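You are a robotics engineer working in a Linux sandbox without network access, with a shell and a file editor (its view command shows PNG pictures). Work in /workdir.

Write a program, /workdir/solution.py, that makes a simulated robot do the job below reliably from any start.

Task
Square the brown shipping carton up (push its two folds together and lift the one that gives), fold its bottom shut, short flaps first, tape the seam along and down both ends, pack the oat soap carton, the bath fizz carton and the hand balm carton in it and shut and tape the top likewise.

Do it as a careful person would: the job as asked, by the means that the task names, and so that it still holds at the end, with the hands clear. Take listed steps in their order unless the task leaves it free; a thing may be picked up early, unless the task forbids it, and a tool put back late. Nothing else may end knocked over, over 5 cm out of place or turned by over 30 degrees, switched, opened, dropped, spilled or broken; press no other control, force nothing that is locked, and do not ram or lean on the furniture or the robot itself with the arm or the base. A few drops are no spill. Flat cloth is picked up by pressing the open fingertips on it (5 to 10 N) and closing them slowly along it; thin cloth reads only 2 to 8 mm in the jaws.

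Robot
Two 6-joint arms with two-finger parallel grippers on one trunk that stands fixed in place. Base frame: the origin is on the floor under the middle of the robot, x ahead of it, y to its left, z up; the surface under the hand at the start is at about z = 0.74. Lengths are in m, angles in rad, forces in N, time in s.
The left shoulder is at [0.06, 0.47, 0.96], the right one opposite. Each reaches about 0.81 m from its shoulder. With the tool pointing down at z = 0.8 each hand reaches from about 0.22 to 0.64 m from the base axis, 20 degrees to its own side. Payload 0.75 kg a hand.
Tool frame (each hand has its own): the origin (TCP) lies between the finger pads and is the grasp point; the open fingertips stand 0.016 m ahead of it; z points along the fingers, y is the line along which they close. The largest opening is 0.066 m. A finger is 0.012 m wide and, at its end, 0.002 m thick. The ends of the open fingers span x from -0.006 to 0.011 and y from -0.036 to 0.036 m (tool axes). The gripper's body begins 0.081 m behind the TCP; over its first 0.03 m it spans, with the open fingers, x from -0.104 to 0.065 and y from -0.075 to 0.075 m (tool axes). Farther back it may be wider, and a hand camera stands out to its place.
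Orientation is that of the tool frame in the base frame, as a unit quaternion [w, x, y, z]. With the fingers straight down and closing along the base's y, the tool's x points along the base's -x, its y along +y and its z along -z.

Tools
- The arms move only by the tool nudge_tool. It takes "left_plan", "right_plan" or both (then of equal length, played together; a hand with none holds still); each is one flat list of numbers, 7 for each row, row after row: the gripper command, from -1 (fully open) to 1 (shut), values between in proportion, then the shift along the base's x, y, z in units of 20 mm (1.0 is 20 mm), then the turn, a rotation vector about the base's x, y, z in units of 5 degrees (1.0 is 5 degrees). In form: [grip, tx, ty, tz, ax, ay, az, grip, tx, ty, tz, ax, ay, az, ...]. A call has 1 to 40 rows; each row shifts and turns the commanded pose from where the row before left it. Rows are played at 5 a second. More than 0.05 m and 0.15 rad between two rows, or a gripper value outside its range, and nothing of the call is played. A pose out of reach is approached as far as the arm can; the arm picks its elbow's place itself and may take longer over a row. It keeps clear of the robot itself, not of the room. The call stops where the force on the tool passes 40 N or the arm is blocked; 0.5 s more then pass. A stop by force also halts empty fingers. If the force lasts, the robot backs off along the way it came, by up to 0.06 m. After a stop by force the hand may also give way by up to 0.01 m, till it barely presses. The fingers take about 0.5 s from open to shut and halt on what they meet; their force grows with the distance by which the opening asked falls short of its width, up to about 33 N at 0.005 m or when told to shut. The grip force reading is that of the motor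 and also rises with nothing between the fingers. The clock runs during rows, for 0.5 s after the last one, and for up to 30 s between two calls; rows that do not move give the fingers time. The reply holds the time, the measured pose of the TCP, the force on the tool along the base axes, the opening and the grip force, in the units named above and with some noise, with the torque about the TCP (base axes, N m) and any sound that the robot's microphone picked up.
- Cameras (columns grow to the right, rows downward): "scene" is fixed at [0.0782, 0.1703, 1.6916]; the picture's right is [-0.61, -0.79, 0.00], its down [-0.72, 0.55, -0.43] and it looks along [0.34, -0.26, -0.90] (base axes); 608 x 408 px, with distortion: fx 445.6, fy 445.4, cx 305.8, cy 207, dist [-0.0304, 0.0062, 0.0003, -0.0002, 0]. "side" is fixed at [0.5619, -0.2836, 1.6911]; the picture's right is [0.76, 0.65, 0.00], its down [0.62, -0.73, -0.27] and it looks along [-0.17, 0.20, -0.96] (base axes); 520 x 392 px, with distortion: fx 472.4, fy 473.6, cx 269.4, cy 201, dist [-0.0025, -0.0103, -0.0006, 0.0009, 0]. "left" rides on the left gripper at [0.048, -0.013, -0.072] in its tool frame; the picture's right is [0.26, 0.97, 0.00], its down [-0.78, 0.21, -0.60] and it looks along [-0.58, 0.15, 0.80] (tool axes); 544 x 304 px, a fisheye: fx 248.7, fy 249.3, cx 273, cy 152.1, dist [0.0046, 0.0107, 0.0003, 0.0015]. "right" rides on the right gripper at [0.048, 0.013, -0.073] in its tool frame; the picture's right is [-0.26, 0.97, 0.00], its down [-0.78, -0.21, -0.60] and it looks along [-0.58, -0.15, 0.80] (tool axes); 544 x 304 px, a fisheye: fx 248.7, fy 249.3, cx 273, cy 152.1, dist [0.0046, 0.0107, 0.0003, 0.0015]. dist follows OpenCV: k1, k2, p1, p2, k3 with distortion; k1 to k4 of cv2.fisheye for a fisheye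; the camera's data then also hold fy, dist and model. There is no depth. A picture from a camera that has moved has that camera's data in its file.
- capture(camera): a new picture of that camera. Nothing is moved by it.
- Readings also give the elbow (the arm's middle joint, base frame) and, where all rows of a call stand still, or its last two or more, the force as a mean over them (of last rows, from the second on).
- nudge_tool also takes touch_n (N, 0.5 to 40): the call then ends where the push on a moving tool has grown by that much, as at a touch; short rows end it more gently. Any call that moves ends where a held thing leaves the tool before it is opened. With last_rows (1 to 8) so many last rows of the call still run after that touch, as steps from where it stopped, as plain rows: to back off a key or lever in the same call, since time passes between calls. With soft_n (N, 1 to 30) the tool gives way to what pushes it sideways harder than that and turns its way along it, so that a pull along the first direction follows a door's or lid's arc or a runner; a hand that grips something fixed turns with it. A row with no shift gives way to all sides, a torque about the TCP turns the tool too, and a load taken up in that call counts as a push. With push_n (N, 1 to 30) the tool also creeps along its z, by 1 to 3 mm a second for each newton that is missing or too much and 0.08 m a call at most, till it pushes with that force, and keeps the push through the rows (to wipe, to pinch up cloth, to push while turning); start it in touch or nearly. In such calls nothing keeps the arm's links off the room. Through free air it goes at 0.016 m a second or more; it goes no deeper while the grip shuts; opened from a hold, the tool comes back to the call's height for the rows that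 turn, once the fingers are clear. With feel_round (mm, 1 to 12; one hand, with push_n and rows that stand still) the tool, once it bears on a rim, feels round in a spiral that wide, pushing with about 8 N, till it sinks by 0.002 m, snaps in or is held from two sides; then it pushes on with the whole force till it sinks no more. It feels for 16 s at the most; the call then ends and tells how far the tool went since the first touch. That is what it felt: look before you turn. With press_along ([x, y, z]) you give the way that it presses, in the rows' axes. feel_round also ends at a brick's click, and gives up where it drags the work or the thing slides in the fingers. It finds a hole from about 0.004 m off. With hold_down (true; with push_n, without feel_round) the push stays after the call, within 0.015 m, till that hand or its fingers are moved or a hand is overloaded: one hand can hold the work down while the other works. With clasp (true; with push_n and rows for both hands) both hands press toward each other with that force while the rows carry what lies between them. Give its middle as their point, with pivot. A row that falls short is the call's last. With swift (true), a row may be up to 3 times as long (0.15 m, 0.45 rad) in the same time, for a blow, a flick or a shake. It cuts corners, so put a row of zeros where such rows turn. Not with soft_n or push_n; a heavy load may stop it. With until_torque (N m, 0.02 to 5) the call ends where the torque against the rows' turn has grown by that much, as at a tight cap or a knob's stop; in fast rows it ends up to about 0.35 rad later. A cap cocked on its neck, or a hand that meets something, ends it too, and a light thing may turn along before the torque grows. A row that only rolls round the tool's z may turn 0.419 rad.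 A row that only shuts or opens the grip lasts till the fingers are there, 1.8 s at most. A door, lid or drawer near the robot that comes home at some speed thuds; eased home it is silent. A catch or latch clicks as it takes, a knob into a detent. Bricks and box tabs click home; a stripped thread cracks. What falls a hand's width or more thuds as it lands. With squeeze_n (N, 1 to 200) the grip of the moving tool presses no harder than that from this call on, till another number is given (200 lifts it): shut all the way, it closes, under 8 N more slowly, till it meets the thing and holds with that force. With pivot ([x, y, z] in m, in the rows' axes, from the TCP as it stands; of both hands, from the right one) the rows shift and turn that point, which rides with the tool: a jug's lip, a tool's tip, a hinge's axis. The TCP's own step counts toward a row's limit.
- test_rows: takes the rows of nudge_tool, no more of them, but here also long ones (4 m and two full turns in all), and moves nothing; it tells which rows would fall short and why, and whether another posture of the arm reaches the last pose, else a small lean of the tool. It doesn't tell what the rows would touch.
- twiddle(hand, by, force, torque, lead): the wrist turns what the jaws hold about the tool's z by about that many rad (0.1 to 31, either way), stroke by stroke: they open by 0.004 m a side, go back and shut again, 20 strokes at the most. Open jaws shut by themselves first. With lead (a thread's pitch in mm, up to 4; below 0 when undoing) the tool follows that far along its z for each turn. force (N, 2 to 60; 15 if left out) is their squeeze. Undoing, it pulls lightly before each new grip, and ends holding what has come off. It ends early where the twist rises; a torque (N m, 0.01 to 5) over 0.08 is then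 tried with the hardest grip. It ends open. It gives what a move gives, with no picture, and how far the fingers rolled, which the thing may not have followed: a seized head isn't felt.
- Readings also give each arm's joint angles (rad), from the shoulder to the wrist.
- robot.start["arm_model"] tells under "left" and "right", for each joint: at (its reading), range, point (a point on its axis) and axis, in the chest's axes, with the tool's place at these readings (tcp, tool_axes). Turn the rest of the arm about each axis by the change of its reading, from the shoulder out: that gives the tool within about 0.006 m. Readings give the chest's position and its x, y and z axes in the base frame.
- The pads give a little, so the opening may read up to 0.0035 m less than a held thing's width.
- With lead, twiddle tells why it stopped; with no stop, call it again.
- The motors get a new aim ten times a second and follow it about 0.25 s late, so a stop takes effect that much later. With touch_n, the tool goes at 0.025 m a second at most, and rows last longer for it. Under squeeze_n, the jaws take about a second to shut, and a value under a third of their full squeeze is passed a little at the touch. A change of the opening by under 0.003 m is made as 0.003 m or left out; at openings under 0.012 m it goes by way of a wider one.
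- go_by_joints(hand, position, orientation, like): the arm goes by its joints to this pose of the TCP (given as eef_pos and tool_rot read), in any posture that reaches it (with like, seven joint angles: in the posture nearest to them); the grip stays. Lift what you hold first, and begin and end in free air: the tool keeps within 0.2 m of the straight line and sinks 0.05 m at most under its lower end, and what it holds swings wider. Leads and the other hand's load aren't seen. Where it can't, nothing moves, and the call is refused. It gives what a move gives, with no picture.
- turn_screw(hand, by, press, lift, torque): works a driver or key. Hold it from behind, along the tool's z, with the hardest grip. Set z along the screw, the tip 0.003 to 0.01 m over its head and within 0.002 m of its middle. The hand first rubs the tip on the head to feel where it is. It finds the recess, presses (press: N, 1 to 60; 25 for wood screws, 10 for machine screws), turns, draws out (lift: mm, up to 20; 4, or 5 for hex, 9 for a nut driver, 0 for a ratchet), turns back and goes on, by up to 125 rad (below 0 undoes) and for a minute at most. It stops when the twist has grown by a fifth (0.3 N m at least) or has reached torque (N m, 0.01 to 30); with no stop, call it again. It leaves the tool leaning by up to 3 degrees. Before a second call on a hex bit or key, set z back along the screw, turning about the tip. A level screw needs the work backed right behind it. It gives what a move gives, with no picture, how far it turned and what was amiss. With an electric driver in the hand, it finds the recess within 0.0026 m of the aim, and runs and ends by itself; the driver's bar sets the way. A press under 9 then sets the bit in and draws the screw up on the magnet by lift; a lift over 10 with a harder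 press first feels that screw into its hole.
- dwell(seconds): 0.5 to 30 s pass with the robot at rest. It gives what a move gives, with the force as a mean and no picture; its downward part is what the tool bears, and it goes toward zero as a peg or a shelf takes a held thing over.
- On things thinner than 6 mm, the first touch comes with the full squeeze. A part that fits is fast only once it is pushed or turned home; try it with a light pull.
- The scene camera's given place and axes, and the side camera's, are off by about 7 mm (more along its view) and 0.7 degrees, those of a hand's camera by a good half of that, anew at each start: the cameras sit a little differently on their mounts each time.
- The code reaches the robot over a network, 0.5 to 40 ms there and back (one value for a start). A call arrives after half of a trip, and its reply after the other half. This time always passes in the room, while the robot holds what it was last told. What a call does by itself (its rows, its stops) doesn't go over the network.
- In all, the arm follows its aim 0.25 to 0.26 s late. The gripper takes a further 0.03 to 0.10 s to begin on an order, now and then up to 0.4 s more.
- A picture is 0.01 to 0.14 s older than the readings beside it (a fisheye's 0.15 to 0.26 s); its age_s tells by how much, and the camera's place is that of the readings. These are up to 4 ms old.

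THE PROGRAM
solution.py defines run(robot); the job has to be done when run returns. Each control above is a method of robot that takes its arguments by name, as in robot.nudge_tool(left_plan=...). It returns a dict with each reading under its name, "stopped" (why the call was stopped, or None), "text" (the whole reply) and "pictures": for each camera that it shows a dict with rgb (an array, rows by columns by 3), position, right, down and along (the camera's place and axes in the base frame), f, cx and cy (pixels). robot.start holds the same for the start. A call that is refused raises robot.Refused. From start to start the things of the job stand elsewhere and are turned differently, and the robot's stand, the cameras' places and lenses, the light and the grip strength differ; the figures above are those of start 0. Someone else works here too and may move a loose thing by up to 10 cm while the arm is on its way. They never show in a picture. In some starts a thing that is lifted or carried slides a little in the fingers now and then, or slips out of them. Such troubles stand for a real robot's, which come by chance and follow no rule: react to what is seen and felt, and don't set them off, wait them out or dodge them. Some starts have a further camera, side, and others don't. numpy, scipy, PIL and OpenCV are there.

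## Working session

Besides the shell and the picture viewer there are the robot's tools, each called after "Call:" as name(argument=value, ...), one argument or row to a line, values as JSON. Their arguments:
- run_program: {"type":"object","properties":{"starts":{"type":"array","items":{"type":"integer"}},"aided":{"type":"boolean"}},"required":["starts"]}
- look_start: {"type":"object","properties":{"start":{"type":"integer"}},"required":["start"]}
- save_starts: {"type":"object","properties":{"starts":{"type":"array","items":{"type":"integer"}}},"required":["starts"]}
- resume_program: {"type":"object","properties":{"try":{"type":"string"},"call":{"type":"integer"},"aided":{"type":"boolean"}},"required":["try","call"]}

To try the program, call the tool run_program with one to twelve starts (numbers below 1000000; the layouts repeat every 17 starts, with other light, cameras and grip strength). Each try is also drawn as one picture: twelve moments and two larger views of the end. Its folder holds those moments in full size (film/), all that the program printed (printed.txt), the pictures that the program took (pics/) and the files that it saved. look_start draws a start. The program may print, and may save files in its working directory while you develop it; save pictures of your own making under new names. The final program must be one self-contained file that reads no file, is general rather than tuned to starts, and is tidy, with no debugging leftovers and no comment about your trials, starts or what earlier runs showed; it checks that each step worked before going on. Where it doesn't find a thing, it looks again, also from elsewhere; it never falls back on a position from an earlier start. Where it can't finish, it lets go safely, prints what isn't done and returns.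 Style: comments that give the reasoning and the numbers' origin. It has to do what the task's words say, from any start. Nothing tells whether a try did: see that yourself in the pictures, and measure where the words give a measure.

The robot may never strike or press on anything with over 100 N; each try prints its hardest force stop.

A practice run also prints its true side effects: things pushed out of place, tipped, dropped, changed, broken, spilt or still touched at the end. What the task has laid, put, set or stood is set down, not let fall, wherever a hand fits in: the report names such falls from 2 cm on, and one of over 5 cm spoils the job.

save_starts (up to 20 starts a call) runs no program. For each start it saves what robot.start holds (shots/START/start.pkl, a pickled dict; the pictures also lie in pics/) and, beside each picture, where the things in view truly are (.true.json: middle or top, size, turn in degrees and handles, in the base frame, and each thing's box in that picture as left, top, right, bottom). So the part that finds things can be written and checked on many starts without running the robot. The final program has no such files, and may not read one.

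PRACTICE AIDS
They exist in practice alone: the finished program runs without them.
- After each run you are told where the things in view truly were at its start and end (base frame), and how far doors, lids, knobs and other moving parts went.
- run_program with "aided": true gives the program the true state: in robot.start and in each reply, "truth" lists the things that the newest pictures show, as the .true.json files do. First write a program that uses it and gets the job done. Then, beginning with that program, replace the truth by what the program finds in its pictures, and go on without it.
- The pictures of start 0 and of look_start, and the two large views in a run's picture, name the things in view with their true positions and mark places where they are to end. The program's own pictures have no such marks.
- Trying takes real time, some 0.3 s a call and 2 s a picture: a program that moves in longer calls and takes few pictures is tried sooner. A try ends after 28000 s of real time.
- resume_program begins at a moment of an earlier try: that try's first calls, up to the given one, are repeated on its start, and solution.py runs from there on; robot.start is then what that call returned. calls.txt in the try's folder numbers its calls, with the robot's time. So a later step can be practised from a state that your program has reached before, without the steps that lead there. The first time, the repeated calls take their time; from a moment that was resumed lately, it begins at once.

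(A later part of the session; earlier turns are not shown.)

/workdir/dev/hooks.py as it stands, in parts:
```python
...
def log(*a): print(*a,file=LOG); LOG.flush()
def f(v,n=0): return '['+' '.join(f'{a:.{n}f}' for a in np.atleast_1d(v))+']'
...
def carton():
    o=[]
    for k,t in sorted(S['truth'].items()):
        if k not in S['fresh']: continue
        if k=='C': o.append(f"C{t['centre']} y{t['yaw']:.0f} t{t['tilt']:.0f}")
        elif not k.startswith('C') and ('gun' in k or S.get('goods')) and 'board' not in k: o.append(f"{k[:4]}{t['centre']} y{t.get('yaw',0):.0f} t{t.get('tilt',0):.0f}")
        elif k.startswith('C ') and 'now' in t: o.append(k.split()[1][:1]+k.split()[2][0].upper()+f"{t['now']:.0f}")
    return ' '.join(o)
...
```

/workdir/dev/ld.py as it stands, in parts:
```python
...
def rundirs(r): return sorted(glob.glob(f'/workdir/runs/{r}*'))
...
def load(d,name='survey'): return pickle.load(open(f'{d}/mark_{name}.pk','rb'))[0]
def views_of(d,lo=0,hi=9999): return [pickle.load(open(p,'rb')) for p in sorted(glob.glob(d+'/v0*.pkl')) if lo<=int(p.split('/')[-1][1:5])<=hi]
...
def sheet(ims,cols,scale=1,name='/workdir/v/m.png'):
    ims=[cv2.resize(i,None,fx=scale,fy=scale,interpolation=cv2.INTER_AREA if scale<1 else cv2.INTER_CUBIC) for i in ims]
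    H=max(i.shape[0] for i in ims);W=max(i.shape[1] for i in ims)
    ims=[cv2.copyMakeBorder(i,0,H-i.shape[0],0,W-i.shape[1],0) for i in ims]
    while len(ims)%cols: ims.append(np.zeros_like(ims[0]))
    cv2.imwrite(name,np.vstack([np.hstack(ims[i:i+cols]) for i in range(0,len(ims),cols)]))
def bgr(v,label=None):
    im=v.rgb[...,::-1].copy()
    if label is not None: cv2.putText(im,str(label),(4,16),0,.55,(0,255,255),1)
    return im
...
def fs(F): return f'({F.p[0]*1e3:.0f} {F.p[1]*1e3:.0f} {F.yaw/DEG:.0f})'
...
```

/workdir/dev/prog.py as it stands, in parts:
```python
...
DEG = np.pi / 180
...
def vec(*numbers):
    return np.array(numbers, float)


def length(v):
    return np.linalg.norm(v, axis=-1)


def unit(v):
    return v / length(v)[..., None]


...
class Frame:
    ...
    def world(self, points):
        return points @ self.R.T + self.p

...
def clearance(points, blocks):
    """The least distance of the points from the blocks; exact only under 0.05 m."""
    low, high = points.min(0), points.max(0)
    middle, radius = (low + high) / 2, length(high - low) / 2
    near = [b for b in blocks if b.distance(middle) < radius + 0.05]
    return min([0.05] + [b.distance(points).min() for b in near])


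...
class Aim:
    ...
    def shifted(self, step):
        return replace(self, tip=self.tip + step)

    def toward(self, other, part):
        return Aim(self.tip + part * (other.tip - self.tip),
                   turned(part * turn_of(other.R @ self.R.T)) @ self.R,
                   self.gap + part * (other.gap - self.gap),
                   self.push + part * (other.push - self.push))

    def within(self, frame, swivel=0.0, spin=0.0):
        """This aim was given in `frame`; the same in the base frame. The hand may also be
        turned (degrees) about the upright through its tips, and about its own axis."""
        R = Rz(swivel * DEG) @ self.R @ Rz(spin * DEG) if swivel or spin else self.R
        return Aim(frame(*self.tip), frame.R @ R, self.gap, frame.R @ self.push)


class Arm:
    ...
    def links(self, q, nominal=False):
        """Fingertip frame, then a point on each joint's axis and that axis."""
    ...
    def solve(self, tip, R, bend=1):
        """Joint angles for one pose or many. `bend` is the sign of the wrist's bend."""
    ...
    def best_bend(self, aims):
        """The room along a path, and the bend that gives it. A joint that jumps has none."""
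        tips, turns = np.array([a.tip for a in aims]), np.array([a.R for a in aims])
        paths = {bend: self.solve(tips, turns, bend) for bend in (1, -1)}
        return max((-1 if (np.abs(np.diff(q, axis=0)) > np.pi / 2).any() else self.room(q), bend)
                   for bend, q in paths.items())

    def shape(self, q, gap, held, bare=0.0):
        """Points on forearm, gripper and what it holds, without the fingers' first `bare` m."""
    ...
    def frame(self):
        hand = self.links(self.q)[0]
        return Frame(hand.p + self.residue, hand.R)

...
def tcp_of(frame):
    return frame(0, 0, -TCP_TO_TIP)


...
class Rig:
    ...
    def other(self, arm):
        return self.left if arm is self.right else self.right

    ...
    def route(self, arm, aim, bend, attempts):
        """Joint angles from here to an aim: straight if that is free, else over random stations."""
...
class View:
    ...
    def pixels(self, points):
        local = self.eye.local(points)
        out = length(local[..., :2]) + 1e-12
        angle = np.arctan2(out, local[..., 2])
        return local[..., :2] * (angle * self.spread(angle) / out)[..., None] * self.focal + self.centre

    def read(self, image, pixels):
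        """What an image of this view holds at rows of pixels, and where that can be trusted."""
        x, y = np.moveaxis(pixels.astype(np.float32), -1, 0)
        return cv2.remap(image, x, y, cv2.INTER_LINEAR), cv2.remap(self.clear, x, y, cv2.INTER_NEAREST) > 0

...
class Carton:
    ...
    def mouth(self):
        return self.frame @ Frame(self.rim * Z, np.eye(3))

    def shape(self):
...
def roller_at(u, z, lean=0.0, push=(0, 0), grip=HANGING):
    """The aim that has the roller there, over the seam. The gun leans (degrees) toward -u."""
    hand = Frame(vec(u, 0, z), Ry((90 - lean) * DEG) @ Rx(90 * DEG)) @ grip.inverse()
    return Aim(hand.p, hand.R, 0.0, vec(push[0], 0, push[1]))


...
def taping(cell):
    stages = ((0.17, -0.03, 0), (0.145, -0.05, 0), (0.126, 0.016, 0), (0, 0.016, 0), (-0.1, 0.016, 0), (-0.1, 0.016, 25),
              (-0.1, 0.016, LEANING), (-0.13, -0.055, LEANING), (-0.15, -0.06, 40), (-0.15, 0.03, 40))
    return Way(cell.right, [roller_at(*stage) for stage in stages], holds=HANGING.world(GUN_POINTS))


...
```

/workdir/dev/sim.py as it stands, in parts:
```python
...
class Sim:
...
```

```bash
cd /workdir && cat > /tmp/r1.py <<'E'
exec(open('/workdir/dev/ld.py').read())
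from sim import Sim
def legs_of(run,mark,fn):
    cell=load(rundirs(run)[0],mark); cell.robot=Sim(cell); out=[]
    def follow(arm,route,gap):
        for start,end in zip(route,route[1:]):
            legs=1+int(np.max(np.abs(end-start)/vec(45,45,45,100,70,200)/DEG)); Q=np.linspace(start,end,legs+1)
            for a,b in zip(Q,Q[1:]):
                L=np.linspace(a,b,11); P=np.array([tcp_of(arm.links(q)[0]) for q in L]); o=cell.other(arm); T=cKDTree(o.shape(o.q,o.gap,o.held))
                d=min(T.query(arm.shape(q,gap,arm.held))[0].min() for q in L)
                print(arm.name,f(a/DEG),'->',f(b/DEG),f(P[-1],3),'sink',f((min(P[0,2],P[-1,2])-P[:,2].min())*1e3),'off',f(length(P-np.linspace(P[0],P[-1],11)).max()*1e3),'other',f(d*1e3))
        raise SystemExit
    cell.follow=follow; print(run,mark)
    try: fn(cell)
    except SystemExit: pass
legs_of('065_start5','258',run_tape); legs_of('065_start5','343',run_tape); legs_of('065_start5','463',run_tape);legs_of('065_start15','504',run_tape)
legs_of('065_start0','823',return_gun); legs_of('065_start0','963',return_gun); legs_of('065_start0','1091',return_gun)
E
python3 /tmp/r1.py; grep -B3 "^REFUSED" runs/065_start0/log.txt runs/065_start15/log.txt -h | grep " go \|REF" | cut -c1-120; cp runs/065_start0/s0826.png v/m.png
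```

```text
065_start5 258
right [-21 33 73 14 58 140] -> [-20 31 51 13 82 145] [0.599 -0.621 1.045] sink [0] off [7] other [348]
right [-20 31 51 13 82 145] -> [14 7 71 28 70 -44] [0.517 -0.268 1.164] sink [0] off [37] other [146]
right [14 7 71 28 70 -44] -> [13 6 87 31 58 -52] [0.517 -0.274 1.084] sink [0] off [3] other [141]
065_start5 343
right [-20 34 71 14 58 141] -> [-20 31 55 12 76 145] [0.604 -0.632 1.020] sink [0] off [4] other [359]
right [-20 31 55 12 76 145] -> [13 6 63 25 78 -36] [0.498 -0.280 1.214] sink [0] off [42] other [146]
right [13 6 63 25 78 -36] -> [14 2 93 30 55 -49] [0.498 -0.280 1.084] sink [0] off [8] other [143]
065_start5 463
right [-20 34 70 13 58 143] -> [-20 36 35 11 91 150] [0.607 -0.634 1.079] sink [0] off [13] other [363]
right [-20 36 35 11 91 150] -> [14 6 70 25 72 -41] [0.511 -0.275 1.169] sink [0] off [41] other [161]
right [14 6 70 25 72 -41] -> [14 5 88 30 56 -50] [0.512 -0.269 1.084] sink [0] off [3] other [145]
065_start15 504
right [-26 2 119 13 40 149] -> [-26 -6 98 9 69 155] [0.425 -0.621 1.067] sink [0] off [10] other [375]
right [-26 -6 98 9 69 155] -> [-27 -1 67 6 96 159] [0.418 -0.629 1.189] sink [0] off [7] other [380]
right [-27 -1 67 6 96 159] -> [14 9 59 26 79 -36] [0.510 -0.272 1.212] sink [0] off [42] other [137]
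right [14 9 59 26 79 -36] -> [15 4 89 30 56 -49] [0.507 -0.269 1.084] sink [0] off [8] other [144]
065_start0 823
right [89 31 52 -49 86 37] -> [93 41 29 -45 101 36] [0.166 0.073 1.103] sink [0] off [3] other [49]
right [93 41 29 -45 101 36] -> [78 27 28 -49 113 26] [0.291 -0.073 1.234] sink [0] off [14] other [61]
right [78 27 28 -49 113 26] -> [40 15 58 -35 105 75] [0.451 -0.288 1.153] sink [0] off [28] other [44]
right [40 15 58 -35 105 75] -> [2 3 89 -20 97 124] [0.405 -0.527 1.058] sink [0] off [27] other [122]
right [2 3 89 -20 97 124] -> [-36 -9 120 -5 89 173] [0.230 -0.616 0.969] sink [0] off [25] other [330]
right [-36 -9 120 -5 89 173] -> [-8 -7 116 5 64 165] [0.390 -0.499 0.967] sink [5] off [18] other [304]
right [-8 -7 116 5 64 165] -> [-6 -0 122 7 38 162] [0.441 -0.497 0.912] sink [0] off [3] other [304]
065_start0 963
right [90 31 52 -49 86 37] -> [79 24 28 -37 108 25] [0.258 -0.045 1.241] sink [0] off [11] other [47]
right [79 24 28 -37 108 25] -> [47 -6 57 -16 100 100] [0.339 -0.250 1.284] sink [0] off [25] other [33]
right [47 -6 57 -16 100 100] -> [14 -36 86 6 93 175] [0.271 -0.394 1.271] sink [0] off [20] other [68]
right [14 -36 86 6 93 175] -> [-4 -30 127 46 48 148] [0.386 -0.385 1.095] sink [0] off [30] other [174]
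right [-4 -30 127 46 48 148] -> [-6 0 121 7 39 163] [0.443 -0.498 0.915] sink [0] off [10] other [196]
065_start0 1091
right [90 32 51 -49 86 37] -> [93 30 32 -48 93 43] [0.185 0.056 1.206] sink [0] off [5] other [49]
right [93 30 32 -48 93 43] -> [52 -0 74 -104 53 90] [0.458 -0.206 1.413] sink [0] off [64] other [28]
right [52 -0 74 -104 53 90] -> [12 -31 117 -161 12 137] [0.444 -0.401 1.321] sink [0] off [51] other [254]
right [12 -31 117 -161 12 137] -> [3 -31 131 -88 -7 106] [0.447 -0.423 1.161] sink [0] off [22] other [239]
right [3 -31 131 -88 -7 106] -> [-6 -31 145 -16 -27 75] [0.431 -0.483 1.132] sink [0] off [22] other [203]
right [-6 -31 145 -16 -27 75] -> [-7 1 120 10 40 155] [0.449 -0.499 0.914] sink [0] off [43] other [269]
#964 go return_gun:1763 t1417 r[0.270 -0.043 1.226] e[2 -1 -2][-0 -0 -0] F[0 1 -5] w23 
REFUSED return_gun:1763 the robot refused a move: it found no way there; nothing moved
#1092 go return_gun:1763 t1627 r[0.193 0.063 1.193] e[-5 1 -4][-1 0 0] F[0 0 -6] w23 
#1093 go return_gun:1763 t1629 r[0.475 -0.206 1.418] e[2 1 -1][0 0 0] F[2 3 -2] w22 
#1094 go return_gun:1763 t1631 r[0.458 -0.400 1.328] e[-0 -0 3][0 -0 0] F[3 1 -4] w22 
REFUSED return_gun:1763 the robot refused a move: it found no way there; nothing moved
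#505 go run_tape:1808 t750 r[0.431 -0.623 1.052] e[1 -2 0][-0 -0 -0] F[1 1 -6] w22 
#506 go run_tape:1808 t752 r[0.423 -0.629 1.176] e[1 1 3][-0 -0 0] F[-3 1 -6] w22 
REFUSED run_tape:1808 the robot refused a move: it found no way there; nothing moved
```

```bash
cd /workdir && python3 - <<'E'
import cv2,numpy as np
ims=[cv2.imread(p) for p in ('runs/065_start0/s0826.png','runs/065_start0/s0965.png','runs/065_start15/s1090.png','runs/065_start0/s0618.png')]
cv2.imwrite('v/m.png',np.vstack([np.hstack(ims[:2]),np.hstack(ims[2:])]))
E
```

```text
(no output)
```

View /workdir/v/m.png

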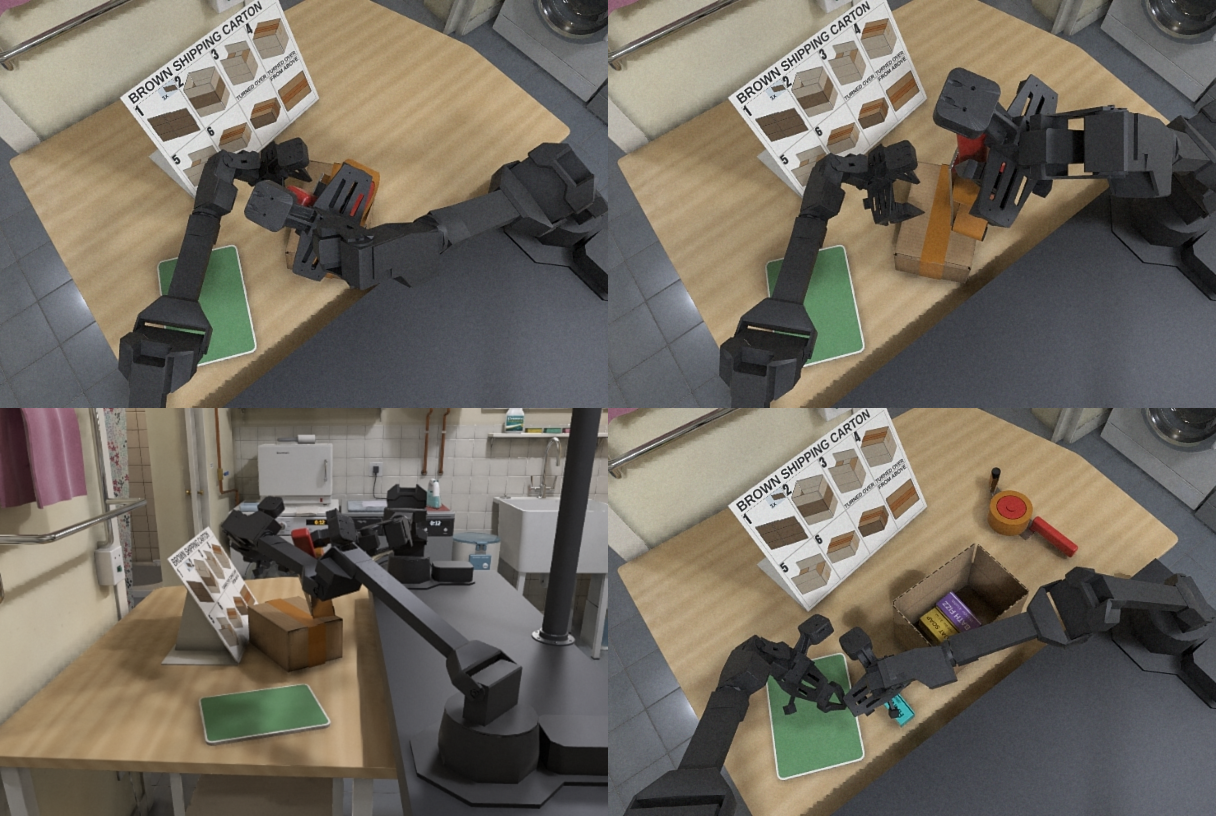

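```bash
cd /workdir && W=200 ./st 065_start15 1046 1090 | grep -v "^DID"; echo; W=200 ./st 065_start0 606 618; echo; W=220 ./st 065_start2 631 724 | grep "find\|conf\|PRINT\|STEP"
```

```text
   grip [49.7 2.1 0.5 0.5]
   grip [49.4 1.6 0.6 0.2]
#1054 nu run_tape:1832 t1539 l[0.334 -0.079 0.850] e[5 2 4][-0 0 1] F[2 -5 25] w66 | r[0.476 -0.240 0.978] e[1 1 2][0 -0 -0] F[0 -1 -2] w22 
#1055 nu run_tape:1833 t1540 r[0.476 -0.241 0.974] e[-1 -1 -2][-0 0 -0] F[-1 0 -3] w22 
#1056 nu run_tape:1833 t1541 r[0.476 -0.242 0.974] e[-2 -1 -2][0 1 -0] F[-1 0 -4] w22 
#1057 nu lead:1817 t1544 r[0.456 -0.215 0.978] e[-2 -0 -2][-0 0 1] F[5 -2 -5] w23  heard: rip
#1058 nu bear:471 t1545 r[0.456 -0.215 0.978] e[-2 -1 -2][-0 0 1] F[5 -2 -5] w23 
#1059 nu lead:1817 t1548 r[0.456 -0.212 1.029] e[-2 6 4][1 -0 1] F[2 -2 -4] w23  heard: rip
#1060 nu lead:1819 t1549 r[0.456 -0.212 1.025] e[0 7 1][1 -0 0] F[5 -2 -3] w23 
#1061 nu lead:1817 t1551 r[0.460 -0.219 1.045] e[-7 12 -1][2 1 -0] F[1 0 -7] w22  heard: rip
#1062 nu lead:1817 t1553 r[0.442 -0.196 1.042] e[-5 6 -5][1 1 0] F[2 1 -4] w22 
#1063 nu lead:1819 t1554 r[0.448 -0.204 1.042] e[2 -2 -5][1 1 -0] F[1 1 -4] w22 
#1064 nu lead:1817 t1556 l[0.334 -0.079 0.850] e[5 2 4][0 -0 1] F[0 -0 10] w66 
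#1065 nu lead:1817 t1558 r[0.449 -0.206 1.038] e[4 -4 -3][1 0 -0] F[1 -1 8] w22 
#1066 nu bear:471 t1559 r[0.449 -0.207 1.038] e[3 -5 -3][1 1 -0] F[-0 -0 5] w22 
#1067 nu lead:1817 t1562 r[0.415 -0.164 1.038] e[-3 -1 -3][1 1 -0] F[2 1 4] w22  heard: rip, rip
#1068 nu lead:1817 t1564 l[0.331 -0.078 0.883] e[2 3 -3][1 0 0] F[-0 -1 -2] w66 
#1069 nu lead:1817 t1567 l[0.445 -0.028 0.907] e[3 3 2][0 -0 0] F[-4 4 0] w66 
#1070 nu lead:1817 t1571 r[0.375 -0.113 1.037] e[-4 -0 -3][1 1 -0] F[0 -2 2] w22  heard: rip, rip
#1071 nu lead:1817 t1574 r[0.331 -0.060 1.037] e[-5 -2 -4][0 1 -0] F[0 -2 2] w22  heard: rip, rip
#1072 nu bear:471 t1576 r[0.331 -0.060 1.037] e[-5 -1 -4][0 1 -0] F[0 -1 4] w22 
#1073 nu lead:1817 t1583 r[0.242 0.054 1.005] e[-1 -2 -2][0 1 1] F[-1 -4 4] w22  heard: rip, rip
#1074 nu lead:1817 t1585 r[0.232 0.067 0.989] e[-1 -4 -4][0 1 0] F[0 -5 2] w22 
#1075 nu lead:1817 t1590 l[0.391 -0.084 0.852] e[0 -1 5][-0 -0 1] F[-2 2 18] w66 
#1076 nu bear:471 t1591 l[0.390 -0.082 0.852] e[-0 1 5][0 -0 -0] F[4 -3 11] w66 
#1077 nu lead:1817 t1593 r[0.218 0.084 0.989] e[-2 -4 -5][1 1 0] F[-0 -5 1] w22  heard: rip
#1078 nu lead:1817 t1594 r[0.206 0.097 0.991] e[-2 -1 -1][2 1 0] F[0 -6 -4] w22 
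#1079 nu lead:1817 t1596 l[0.389 -0.082 0.851] e[-1 1 5][0 -0 -0] F[1 -1 28] w66 
#1080 nu lead:1817 t1598 r[0.211 0.096 0.969] e[1 -3 -3][1 1 0] F[-0 4 -4] w22 
#1081 nu lead:1819 t1599 r[0.211 0.096 0.974] e[1 -3 1][1 1 -0] F[1 -2 -6] w22 
#1082 nu lead:1817 t1601 r[0.219 0.085 0.962] e[1 -6 -9][0 0 -0] F[-3 7 -6] w23  heard: rip
#1083 nu bear:471 t1602 r[0.222 0.085 0.968] e[3 -5 -4][1 0 -1] F[-1 -1 -5] w23 
#1084 nu lead:1817 t1604 r[0.222 0.085 0.940] e[3 -5 -1][1 0 -1] F[-2 2 -2] w23  heard: rip, snap, rip
#1085 nu lead:1817 t1606 r[0.225 0.077 0.936] e[1 -8 -9][-0 1 -1] F[-3 7 -5] w23  heard: rip, snap
#1086 nu lead:1817 t1608 r[0.212 0.095 0.903] e[-0 -0 -0][0 0 0] F[-0 -4 -4] w22 stopped in row 11 (right hand): the arm was blocked;
PRINT While taping: stopped in row 11 (right hand): the arm was blocked;
#1087 nu lead:1817 t1612 l[0.396 -0.100 0.972] e[5 -17 76][-7 -3 0] F[-1 2 1] w66 
PRINT Trouble while closing its top: stopped (right hand): the force on the tool passed its limit at 43 N (the readings are from after the stop);
#1090 ca peek:47 t1614   C[0.448, -0.092, 0.792] y-56 t90 bB90 bT90 bW92 fB90 fT90 lB90 lT90 lW88 rT90 rW88 bath[0.417, -0.145, 0.766] y-144 t6 hand[0.386, -0.126, 0.799] y36 t15 oat [0.389, -0.099, 0

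#609 nu pick_up:1975 t861 r[0.323 -0.152 0.985] e[1 -1 -3][-0 0 -0] F[1 1 -0] w54 
   there hand [0.2 0.8 0.4] -0.2 truth [2 2 -2] 0.3
#614 nu pick_up:1978 t867 r[0.315 0.070 0.801] e[-2 8 14][1 -0 0] F[-3 -6 8] w54 
#615 nu pick_up:1979 t868 r[0.316 0.071 0.798] e[-1 9 11][2 -1 1] F[-2 3 15] w54 
#616 nu pick_up:1979 t869 r[0.314 0.068 0.799] e[-3 6 12][1 -0 0] F[-5 -2 20] w54 
#617 nu pick_up:1978 t871 r[0.319 0.080 0.789] e[2 18 34][3 -1 -0] F[-6 -7 30] w54 
PRINT Trouble while packing the hand balm carton: something holds the right hand back
#618 ca peek:47 t871   C[0.416, -0.146, 0.792] y-88 t90 bB90 bT1 bW91 fB90 fT-0 lB90 lT-0 lW89 rB90 rW89 bath[0.357, -0.176, 0.767] y2 t6 hand[0.304, 0.06, 0.757] y2 t0 oat [0.361, -0.123, 0.762] y2 t
STEP packing the hand balm carton recover wall 760s

STEP closing its top close wall 780s
   confirm upright found 0.68 off [1.4 -0.6] -0.2 truth [0 5] 0.6
   find upright n2 (0.06,) found 0.69 at [366 -159] -29.8 off [-20 -0] -0.2 truth [7 4] 0.2 h-0.0 skew -3.3 flaps [0 0 0 0] 0.2s
   confirm upright found 0.74 off [-2.9 2.6] 0.1 truth [4 7] 0.2
   find upright n2 (0.06,) found 0.77 at [383 -167] -29.4 off [-1 -1] 0.6 truth [6 5] 0.6 h-1.4 skew -2.3 flaps [0 0 0 0] 0.3s
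   confirm upright found 0.68 off [1.6 -0.2] 0.8 truth [8 5] 1.4
   find upright n2 (0.06,) found 0.72 at [389 -171] -28.0 off [6 0] 0.6 truth [4 4] 0.0 h-0.0 skew -2.6 flaps [86 79 0 0] 0.3s
PRINT Trouble while closing its top: the hands have no room there
STEP closing its top recover wall 890s
   find upright n4 (0.12,) found 0.70 at [391 -170] -27.6 off [1 2] 0.4 truth [5 6] 0.4 h-1.3 skew -2.1 flaps [87 76 0 0] 0.6s
   find upright n4 (0.12,) found 0.50 at [391 -170] -27.6 off [1 2] 0.3 truth [5 6] 0.4 h-1.8 skew -1.8 flaps [0 0 0 0] 0.5s
   find upright n4 (0.12,) found 0.72 at [391 -170] -27.6 off [1 2] 0.3 truth [5 6] 0.4 h-1.3 skew -2.1 flaps [87 76 0 0] 0.6s
   find upright n4 (0.12,) found 0.62 at [392 -170] -27.5 off [2 2] 0.5 truth [6 6] 0.5 h-1.4 skew -2.1 flaps [65 58 0 0] 0.5s
   find upright n4 (0.12,) found 0.55 at [391 -171] -26.9 off [1 1] 1.1 truth [5 5] 1.1 h-1.0 skew -2.0 flaps [86 77 37 35] 0.5s
   find upright n4 (0.12,) found 0.61 at [390 -172] -27.9 off [1 -1] 0.1 truth [5 3] 0.1 h-1.1 skew -2.6 flaps [86 79 91 92] 0.5s
   find upright n4 (0.12,) found 0.67 at [391 -171] -28.0 off [1 1] -0.0 truth [5 5] 0.0 h-6.1 skew -2.3 flaps [90 90 90 90] 0.3s
STEP closing its top close wall 908s
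```

```bash
cd /workdir && cat > dev/tapes.py <<'E'
"""tapes.py run [starts]: the two views of each tape_holds"""
exec(open('/workdir/dev/ld.py').read())
import re
ims=[]
for d in rundirs(sys.argv[1]):
    s=d.split('start')[-1]
    if sys.argv[2:] and s not in sys.argv[2:]: continue
    L=open(d+'/log.txt').read().split('\n')
    for k,l in enumerate(L):
        if l.startswith('DID run_tape'):
            j=next((j for j in range(k,len(L)) if ' ca peek' in L[j]),None)
            if j is None: continue
            n=int(L[j].split()[0][1:]); n0=int(L[k+1].split()[1]); V=views_of(d,n0,n)[-2:]
            bad='FAIL' if 'PRINT' in L[j-1] else ''
            if len(V)==2 and n-n0>15: ims+=[bgr(v,f'{s} #{v.n} {bad}')[:250,60:-60] for v in V]
sheet(ims,4,.9)
E
python3 dev/tapes.py 065; W=150 ./st 065_start15 335 378 | grep -v "^DID\| l\["
```

```text
   grip [49.0 2.1 0.7 0.6]
#339 nu run_tape:1833 t495 r[0.486 -0.247 1.047] e[0 1 -1][0 -0 0] F[3 1 -4] w22 
#340 nu lead:1817 t498 r[0.459 -0.228 1.052] e[-3 2 0][0 1 0] F[8 -1 -3] w23  heard: rip
#341 nu bear:471 t499 r[0.458 -0.228 1.053] e[-4 2 1][0 0 1] F[6 -1 -4] w23 
#342 nu bear:471 t500 r[0.457 -0.227 1.053] e[-4 2 1][0 0 1] F[8 -2 -3] w23 
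#343 nu lead:1817 t503 r[0.456 -0.226 1.103] e[-4 7 6][1 -0 0] F[3 -2 -4] w23  heard: rip
#344 nu lead:1819 t504 r[0.457 -0.226 1.099] e[-2 7 2][1 -0 -0] F[6 -1 -2] w23 
#345 nu lead:1817 t506 r[0.461 -0.228 1.121] e[-10 14 2][2 1 -0] F[-2 -1 -5] w22 
#346 nu lead:1817 t508 r[0.439 -0.212 1.114] e[-6 8 -5][1 0 -0] F[2 1 -4] w22 
#347 nu lead:1819 t510 r[0.446 -0.220 1.117] e[2 0 -2][1 0 -0] F[-2 -1 -6] w22 
#349 nu lead:1817 t513 r[0.450 -0.221 1.112] e[6 1 -1][1 0 -1] F[3 0 10] w22  heard: rip
#350 nu bear:471 t514 r[0.448 -0.221 1.112] e[3 -1 -1][1 1 -1] F[-1 -0 3] w22 
#351 nu lead:1817 t517 r[0.404 -0.189 1.111] e[-3 3 -2][1 1 -0] F[3 0 5] w22  heard: rip, rip
#352 nu lead:1819 t518 r[0.405 -0.190 1.111] e[-3 2 -2][1 1 -0] F[-1 0 2] w22 
#353 nu lead:1819 t519 r[0.409 -0.191 1.110] e[-1 3 -2][1 2 -1] F[-2 -1 2] w22 
#354 nu bear:471 t520 r[0.410 -0.191 1.110] e[-0 3 -2][2 2 -1] F[-0 -0 5] w22 
#357 nu lead:1817 t529 r[0.358 -0.156 1.110] e[4 -3 -3][1 1 -0] F[2 1 3] w22  heard: rip, rip
#358 nu lead:1819 t530 r[0.354 -0.154 1.110] e[-1 -0 -3][1 1 -0] F[2 1 5] w22 
#359 nu lead:1817 t534 r[0.298 -0.115 1.110] e[-1 -1 -3][1 1 -0] F[1 0 3] w22  heard: rip, rip
#360 nu bear:471 t535 r[0.298 -0.115 1.110] e[-1 -1 -3][1 1 -0] F[1 0 4] w22 
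#361 nu lead:1817 t543 r[0.182 -0.031 1.078] e[6 -3 -0][0 0 1] F[-0 -1 4] w22  heard: rip
#362 nu lead:1817 t545 r[0.168 -0.021 1.063] e[5 -4 -2][-0 0 1] F[0 -2 2] w22 
#363 nu bear:471 t546 r[0.169 -0.021 1.063] e[5 -4 -2][0 1 0] F[-0 -2 1] w22 
#366 nu lead:1817 t554 r[0.151 -0.008 1.062] e[4 -3 -4][0 1 0] F[1 -2 2] w22  heard: rip
#367 nu lead:1819 t555 r[0.146 -0.005 1.062] e[-1 -0 -4][0 1 0] F[1 -3 1] w22 
#368 nu lead:1817 t556 r[0.132 0.004 1.064] e[-2 2 -1][1 1 0] F[1 -3 -5] w22 
#370 nu lead:1817 t560 r[0.137 0.002 1.042] e[2 -2 -2][1 1 -0] F[-0 0 -4] w22 
#371 nu lead:1817 t561 r[0.149 -0.006 1.039] e[5 -4 -4][0 0 -1] F[-5 6 -5] w23  heard: rip
#372 nu bear:471 t563 r[0.149 -0.007 1.039] e[5 -4 -5][1 0 -0] F[-5 6 -3] w23 
#373 nu lead:1817 t565 r[0.150 -0.007 1.012] e[5 -4 -2][1 0 -1] F[-3 2 -3] w23  heard: rip
#374 nu lead:1817 t566 r[0.158 -0.013 1.013] e[6 -5 -6][0 0 -1] F[-3 4 -5] w23  heard: snap
#375 nu lead:1817 t571 r[0.171 -0.021 1.150] e[7 -3 -2][0 0 -0] F[-0 2 -6] w23 
```

View /workdir/v/m.png

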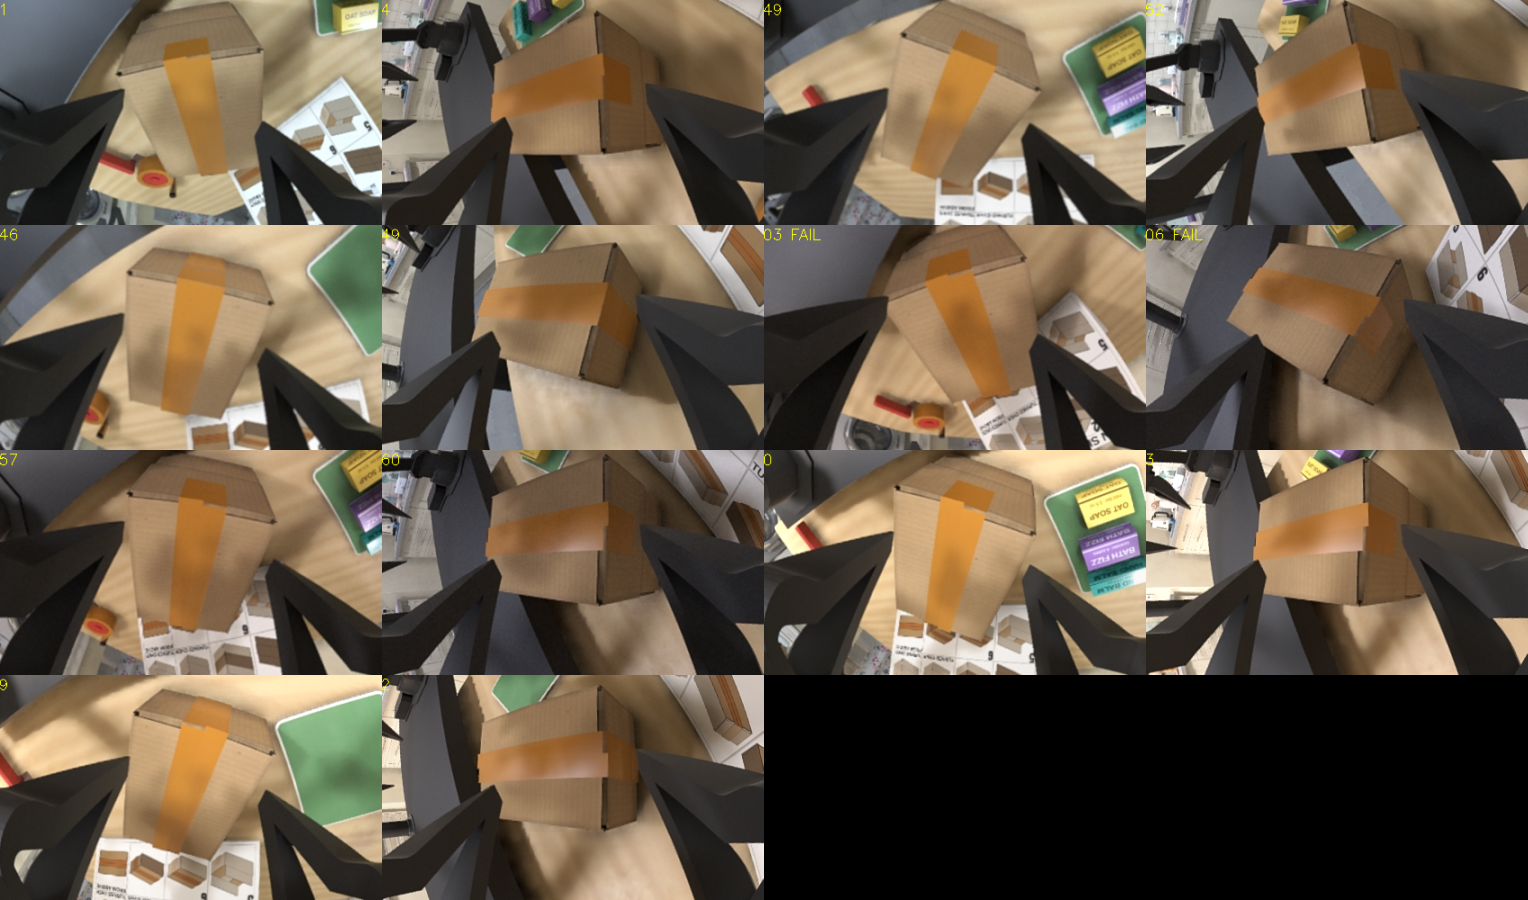

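```bash
cd /workdir && cat > dev/tapes2.py <<'E'
"""contrast profiles of each tape_holds"""
exec(open('/workdir/dev/ld.py').read())
ims=[]
for d in rundirs(sys.argv[1]):
    s=d.split('start')[-1]
    if sys.argv[2:] and s not in sys.argv[2:]: continue
    L=open(d+'/log.txt').read().split('\n')
    for k,l in enumerate(L):
        if l.startswith('DID run_tape'):
            j=next((j for j in range(k,len(L)) if ' ca peek' in L[j]),None)
            if j is None: continue
            n=int(L[j].split()[0][1:]); n0=int(L[k+1].split()[1]); V=views_of(d,n0,n)[-2:]
            if len(V)<2 or n-n0<15: continue
            c=load(d,str(n)).carton; mouth=c.mouth
            def con(spot,normal):
                across=mouth.world(spot+np.outer((-0.008,0,0.008,-0.05,-0.042,0.042,0.05),Y)); o=[0]
                for view in V:
                    (w,),(valid,)=view.read(view.warmth,view.pixels(across)[None])
                    if unit(view.eye.p-across[1])@mouth.R@normal>.15 and valid[:3].all() and valid[3:].any(): o.append(np.median(w[:3])-np.median(w[3:][valid[3:]]))
                return max(o)*100
            print(s,n,c.posture[:3],'far',f([con(vec(-END,0,-z),-X) for z in np.arange(.01,.075,.01)]),'top min',f(min(con(vec(u,0,CARD/2),Z) for u in np.linspace(-.1,.1,11))),'near',f([con(vec(END,0,-z),X) for z in np.arange(.01,.075,.01)]))
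            row=[]
            for side,v in zip((-1,1),V):
                g=np.stack(np.broadcast_arrays(side*END,np.arange(-.077,.077,.001)[None,:],-np.arange(0,.1,.001)[:,None]),-1); im=v.read(v.rgb[...,::-1].copy(),v.pixels(mouth.world(g)))[0]
                im=np.clip(im*(150/np.median(im[...,2])),0,255).astype(np.uint8); ims.append(cv2.putText(im,f'{s} {n}',(2,95),0,.35,(255,255,255)))
sheet(ims,8,1.2)
E
python3 dev/tapes2.py 065
```

```text
0 335 bot far [78 77 76 20 0 0 1] top min [54] near [66 64 64 63 61 9 2]
13 353 bot far [66 64 61 60 57 27 2] top min [43] near [64 62 63 61 63 23 0]
13 850 upr far [51 48 44 27 36 39 37] top min [52] near [50 48 47 43 51 53 51]
15 407 bot far [80 76 75 73 66 21 0] top min [58] near [18 18 19 12 12 9 2]
15 661 bot far [72 69 66 59 10 0 1] top min [54] near [37 42 38 38 36 34 24]
2 364 bot far [76 75 74 72 68 14 0] top min [61] near [48 46 47 41 42 11 2]
2 923 upr far [61 51 49 47 43 40 39] top min [36] near [41 32 31 31 40 42 44]
```

View /workdir/v/m.png

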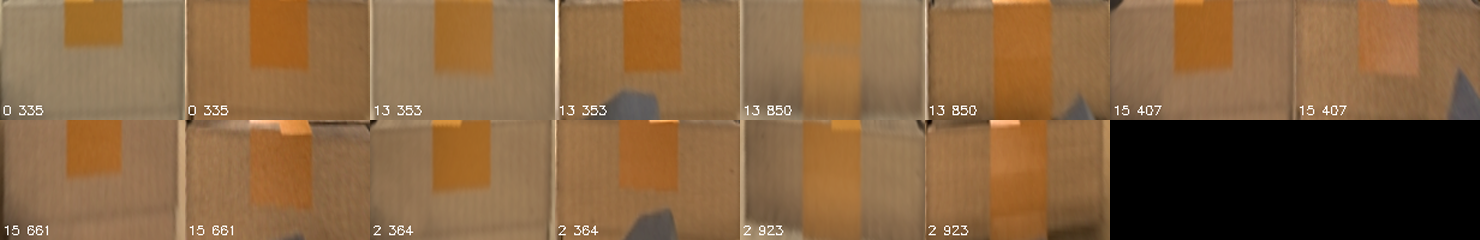

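```bash
cd /workdir && for a in "0 296 304" "13 312 324" "15 612 624" "2 316 325"; do set -- $a; W=150 ./st 065_start$1 $2 $3 | grep -v "^DID\| l\[" | tail -9; echo; done; cat > /tmp/r2.py <<'E'
exec(open('/workdir/dev/ld.py').read())
def gap_between(cell,la,ra,held):
    l,r=cell.arms
    def sh(arm,aim,held):
        b=arm.best_bend([aim])[1]; return arm.shape(arm.solve(aim.tip,aim.R,1),aim.gap,held)
    return cKDTree(sh(l,la,None)).query(sh(r,ra,held))[0].min()
for run,m in (('065_start0','263'),('065_start0','777'),('065_start15','1046'),('065_start15','332'),('065_start2','841')):
    cell=load(rundirs(run)[0],m); M=cell.carton.mouth; w=taping(cell)
    print(run,m,fs(M))
    for n,la in (('astride',ASTRIDE),('aside',ASIDE),('pin',PINNING),('pin+',PINNING.shifted(.05*Z))):
        print('  ',n,f([gap_between(cell,la.within(M),a.within(M),w.holds)*1e3 for a in w.aims+[roller_at(-.155,.06,30).but()]]))
cell=load(rundirs('065_start0')[0],'618'); l,r=cell.arms; P=r.shape(r.q,r.gap,None)
print('pack',cKDTree(l.shape(l.q,l.gap,None)).query(P)[0].min(),clearance(P,cell.things['carton']),clearance(P,cell.things['platform']))
E
python3 /tmp/r2.py
```

```text
#297 nu lead:1817 t434 r[0.142 0.015 1.040] e[-0 -2 -2][1 0 0] F[-1 0 -5] w22 
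#298 nu lead:1817 t436 r[0.151 0.008 1.035] e[-3 -3 -7][1 0 -0] F[-5 7 -3] w22  heard: rip
#299 nu bear:471 t437 r[0.151 0.008 1.037] e[-3 -3 -5][1 0 -1] F[-2 -2 -4] w23 
#300 nu lead:1817 t439 r[0.151 0.009 1.008] e[-2 -3 -3][0 -0 -1] F[-4 3 -2] w23 
#301 nu lead:1817 t441 r[0.159 0.004 1.009] e[-1 -3 -7][0 -0 -1] F[-4 6 -5] w23 
#302 nu lead:1817 t442 r[0.167 0.000 1.016] e[-1 -4 -7][-0 -0 -1] F[-3 5 -5] w23  heard: snap
#303 nu lead:1817 t447 r[0.171 -0.004 1.146] e[0 -2 -2][-0 -1 -0] F[0 0 -5] w23 

#312 nu lead:1817 t456 r[0.161 0.007 1.057] e[-4 0 -4][1 0 0] F[1 -3 -5] w22 
#314 nu lead:1817 t459 r[0.165 0.005 1.038] e[-1 -1 -5][1 1 0] F[-1 0 -2] w22 
#315 nu lead:1819 t460 r[0.165 0.005 1.043] e[-1 -1 -0][1 0 -0] F[-0 -2 -5] w22 
#316 nu lead:1817 t462 r[0.174 -0.003 1.037] e[-3 -3 -5][0 0 -0] F[-4 7 -4] w23  heard: rip
#317 nu bear:471 t463 r[0.175 -0.003 1.039] e[-2 -3 -3][1 0 -1] F[-1 -2 -6] w23 
#318 nu lead:1817 t465 r[0.174 -0.003 1.010] e[-3 -3 -1][1 0 -1] F[-3 2 -3] w23  heard: rip
#319 nu lead:1817 t467 r[0.182 -0.008 1.012] e[-2 -3 -5][0 -0 -1] F[-3 3 -4] w23 
#320 nu lead:1817 t468 r[0.189 -0.012 1.018] e[-2 -3 -5][0 0 -1] F[-3 5 -5] w23  heard: snap
#321 nu lead:1817 t473 r[0.194 -0.014 1.147] e[-1 -1 -2][-0 0 0] F[0 1 -4] w23 

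#614 nu lead:1819 t929 r[0.151 0.004 1.061] e[-1 -1 -5][0 0 0] F[1 -3 1] w22 
#615 nu lead:1817 t930 r[0.136 0.015 1.062] e[-2 2 -2][1 0 -0] F[0 -3 -4] w22 
#616 nu lead:1819 t932 r[0.138 0.013 1.059] e[-0 -1 -4][1 0 -0] F[-1 3 -3] w22 
#618 nu lead:1817 t935 r[0.143 0.011 1.042] e[4 -1 -4][1 0 -0] F[0 -0 -4] w22 
#619 nu lead:1819 t936 r[0.144 0.012 1.046] e[4 -0 1][1 0 -0] F[0 -2 -4] w22 
#620 nu lead:1817 t938 r[0.156 0.003 1.040] e[6 -4 -3][1 -0 -1] F[-4 6 -4] w24  heard: rip
#621 nu lead:1817 t940 r[0.157 0.002 1.013] e[6 -5 -1][1 0 -1] F[-4 2 -3] w24  heard: rip
#622 nu lead:1817 t942 r[0.165 -0.003 1.015] e[7 -5 -4][0 -0 -1] F[-4 5 -4] w24  heard: snap
#623 nu lead:1817 t947 r[0.175 -0.011 1.153] e[6 -2 -0][0 -0 -0] F[-1 1 -6] w24 

#316 nu lead:1819 t451 r[0.153 -0.031 1.059] e[-1 -3 -4][-1 0 0] F[1 -4 2] w22 
#317 nu lead:1817 t452 r[0.139 -0.022 1.061] e[-1 -1 -1][1 0 -0] F[0 -3 -4] w22 
#319 nu lead:1817 t456 r[0.142 -0.023 1.041] e[1 -2 -1][0 0 -0] F[0 1 -2] w22 
#320 nu lead:1817 t457 r[0.155 -0.030 1.037] e[3 -4 -4][0 -0 -1] F[-5 6 -4] w24  heard: rip
#321 nu bear:471 t458 r[0.155 -0.030 1.037] e[3 -5 -4][0 -0 -1] F[-6 6 -5] w24 
#322 nu lead:1817 t461 r[0.156 -0.032 1.009] e[3 -5 -2][1 0 -1] F[-4 2 -2] w24  heard: rip
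#323 nu lead:1817 t462 r[0.165 -0.036 1.013] e[4 -5 -5][0 -0 -1] F[-3 5 -4] w24  heard: snap
#324 nu lead:1817 t467 r[0.177 -0.045 1.148] e[6 -5 -2][-0 -0 -0] F[-0 1 -6] w23 

065_start0 263 (345 -137 -34)
   astride [146 116 121 5 2 2 2 3 3 3 1]
   aside [173 155 135 82 76 82 88 115 109 108 109]
   pin [125 103 84 18 17 24 26 63 57 62 60]
   pin+ [132 111 84 19 7 18 40 74 67 53 50]
065_start0 777 (354 -115 -50)
   astride [146 116 121 5 2 2 2 3 3 3 1]
   aside [173 155 135 82 76 82 88 115 109 108 109]
   pin [125 103 84 18 17 24 26 63 57 62 60]
   pin+ [132 111 84 19 7 18 40 74 67 53 50]
065_start15 1046 (354 -112 -52)
   astride [146 116 121 5 2 2 2 3 3 3 1]
   aside [173 155 135 82 76 82 88 115 109 108 109]
   pin [125 103 84 18 17 24 26 63 57 62 60]
   pin+ [132 111 84 19 7 18 40 74 67 53 50]
065_start15 332 (331 -159 -36)
   astride [146 116 121 5 2 2 2 3 3 3 1]
   aside [173 155 135 82 76 82 88 115 109 108 109]
   pin [125 103 84 18 17 24 26 63 57 62 60]
   pin+ [132 111 84 19 7 18 40 74 67 53 50]
065_start2 841 (384 -174 -31)
   astride [146 116 121 5 2 2 2 3 3 3 1]
   aside [173 155 135 82 76 82 88 115 109 108 109]
   pin [125 103 84 18 17 24 26 63 57 62 60]
   pin+ [132 111 84 19 7 18 40 74 67 53 50]
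pack 0.0038045219263844396 0.030931027300844738 0.05
```

```bash
cd /workdir && cat > /tmp/r2.py <<'E'
exec(open('/workdir/dev/ld.py').read())
for run,m in (('065_start15','1087'),('065_start15','1090'),('065_start0','823'),('065_start0','826')):
    cell=load(rundirs(run)[0],m); M=cell.carton.mouth; l,r=cell.arms
    print(run,m,'l',f(l.q/DEG),'r',f(r.q/DEG),'lelbow',f(l.links(l.q)[1][2],3),'lwrist',f(l.links(l.q)[1][4],3),'rwrist',f(r.links(r.q)[1][4],3),'bracket',f(r.frame(-.1,0,-.134),3),'roller',f(r.frame(*r.contact),3))
    P=r.shape(r.q,r.gap,r.held); L=l.shape(l.q,l.gap,None); print('  now',f(cKDTree(L[:-96]).query(P)[0].min()*1e3),f(cKDTree(L[-96:]).query(P)[0].min()*1e3),{n:round(clearance(P,B)*1e3) for n,B in cell.things.items()})
    a=PINNING.within(M); L=l.shape(l.solve(a.tip,a.R,l.bend),.066,None)
    for part in np.linspace(0,1,5):
        a=roller_at(-.155,-.055,50).toward(roller_at(-.155,.06,30),part).within(M); q=r.solve(a.tip,a.R,r.bend); P=r.shape(q,.02,r.held)
        print('   ',f(q/DEG),f(a.tip,3),f(cKDTree(L[:-96]).query(P)[0].min()*1e3),f(cKDTree(L[-96:]).query(P)[0].min()*1e3),f(clearance(P,cell.things['platform'])*1e3))
E
python3 /tmp/r2.py; sed -n '/^#1086 /,/^#1090 /p' runs/065_start15/log.txt | cut -c1-250; ls runs/065_start15/pics | tail -5; cp runs/065_start15/film.png v/m.png
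```

```text
065_start15 1087 l [45 64 14 49 83 -77] r [93 59 39 -56 92 38] lelbow [0.267 0.261 1.041] lwrist [0.473 0.053 1.104] rwrist [0.030 0.112 1.020] bracket [0.131 0.193 1.014] roller [0.261 -0.014 0.761]
  now [114] [92] {'table': 2, 'platform': 9, 'carton': -11, 'board': 50, 'leaflet': 50}
    [95 71 11 -62 101 26] [0.196 0.117 0.932] [76] [110] [16]
    [94 56 33 -58 95 35] [0.205 0.105 0.969] [63] [115] [24]
    [92 48 40 -55 92 36] [0.214 0.094 1.006] [58] [121] [39]
    [91 41 42 -52 91 36] [0.222 0.083 1.043] [62] [118] [50]
    [89 36 43 -48 90 34] [0.231 0.072 1.080] [60] [120] [50]
065_start15 1090 l [45 64 13 49 84 -75] r [82 56 32 -73 90 27] lelbow [0.271 0.263 1.037] lwrist [0.479 0.057 1.102] rwrist [0.145 0.103 1.089] bracket [0.248 0.178 1.111] roller [0.429 -0.036 0.899]
  now [3] [35] {'table': 50, 'platform': 50, 'carton': 32, 'board': 50, 'leaflet': 50}
    [95 71 11 -62 101 26] [0.196 0.117 0.932] [76] [110] [16]
    [94 56 33 -58 95 35] [0.205 0.105 0.969] [63] [115] [24]
    [92 48 40 -55 92 36] [0.214 0.094 1.006] [58] [121] [39]
    [91 41 42 -52 91 36] [0.222 0.083 1.043] [62] [118] [50]
    [89 36 43 -48 90 34] [0.231 0.072 1.080] [60] [120] [50]
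065_start0 823 l [46 59 35 47 77 -83] r [89 31 53 -48 86 37] lelbow [0.262 0.265 1.062] lwrist [0.471 0.051 1.039] rwrist [0.068 0.033 1.218] bracket [0.166 0.118 1.221] roller [0.255 0.002 0.903]
  now [49] [126] {'table': 50, 'platform': 50, 'carton': 50, 'board': 50, 'leaflet': 50}
    [96 59 35 -60 94 36] [0.190 0.109 0.932] [79] [119] [14]
    [94 50 44 -58 91 39] [0.199 0.098 0.969] [66] [122] [17]
    [93 43 48 -55 89 39] [0.208 0.087 1.006] [62] [129] [33]
    [91 37 50 -52 88 38] [0.217 0.076 1.043] [65] [127] [46]
    [89 32 50 -48 87 36] [0.226 0.065 1.080] [62] [128] [50]
065_start0 826 l [46 59 35 47 77 -83] r [79 40 29 -48 111 28] lelbow [0.262 0.265 1.063] lwrist [0.471 0.051 1.041] rwrist [0.159 0.040 1.255] bracket [0.281 0.080 1.240] roller [0.283 -0.098 0.940]
  now [43] [125] {'table': 50, 'platform': 50, 'carton': 50, 'board': 50, 'leaflet': 50}
    [96 59 35 -60 94 36] [0.190 0.109 0.932] [79] [119] [14]
    [94 50 44 -58 91 39] [0.199 0.098 0.969] [66] [122] [17]
    [93 43 48 -55 89 39] [0.208 0.087 1.006] [62] [129] [33]
    [91 37 50 -52 88 38] [0.217 0.076 1.043] [65] [127] [46]
    [89 32 50 -48 87 36] [0.226 0.065 1.080] [62] [128] [50]
#1086 nu lead:1817 t1608 r[0.212 0.095 0.903] e[-0 -0 -0][0 0 0] F[-0 -4 -4] w22 stopped in row 11 (right hand): the arm was blocked; the commanded pose is now the measured one
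PRINT While taping: stopped in row 11 (right hand): the arm was blocked; the commanded pose is now the measured one
#1087 nu lead:1817 t1612 l[0.396 -0.100 0.972] e[5 -17 76][-7 -3 0] F[-1 2 1] w66 
DID run_tape
MARK 1087 call 1087
#1088 go return_gun:1763 t1613 r[0.203 0.098 0.942] e[-0 -1 -4][-0 -0 -0] F[-0 2 -4] w22 
#1089 go return_gun:1763 t1614 r[0.349 0.076 1.025] e[-0 -0 -0][0 0 0] F[2 5 -8] w24 stopped (right hand): the force on the tool passed its limit at 43 N (the readings are from after the stop); the commanded pose is now the measured one
PRINT Trouble while closing its top: stopped (right hand): the force on the tool passed its limit at 43 N (the readings are from after the stop); the commanded pose is now the measured one
#1090 ca peek:47 t1614   C[0.448, -0.092, 0.792] y-56 t90 bB90 bT90 bW92 fB90 fT90 lB90 lT90 lW88 rT90 rW88 bath[0.417, -0.145, 0.766] y-144 t6 hand[0.386, -0.126, 0.799] y36 t15 oat [0.389, -0.099, 0.762] y-144 t7 red [0.308, 0.024, 1.003] y-98 t79
992_scene.png
995_right.json
995_right.png
996_scene.json
996_scene.png
```

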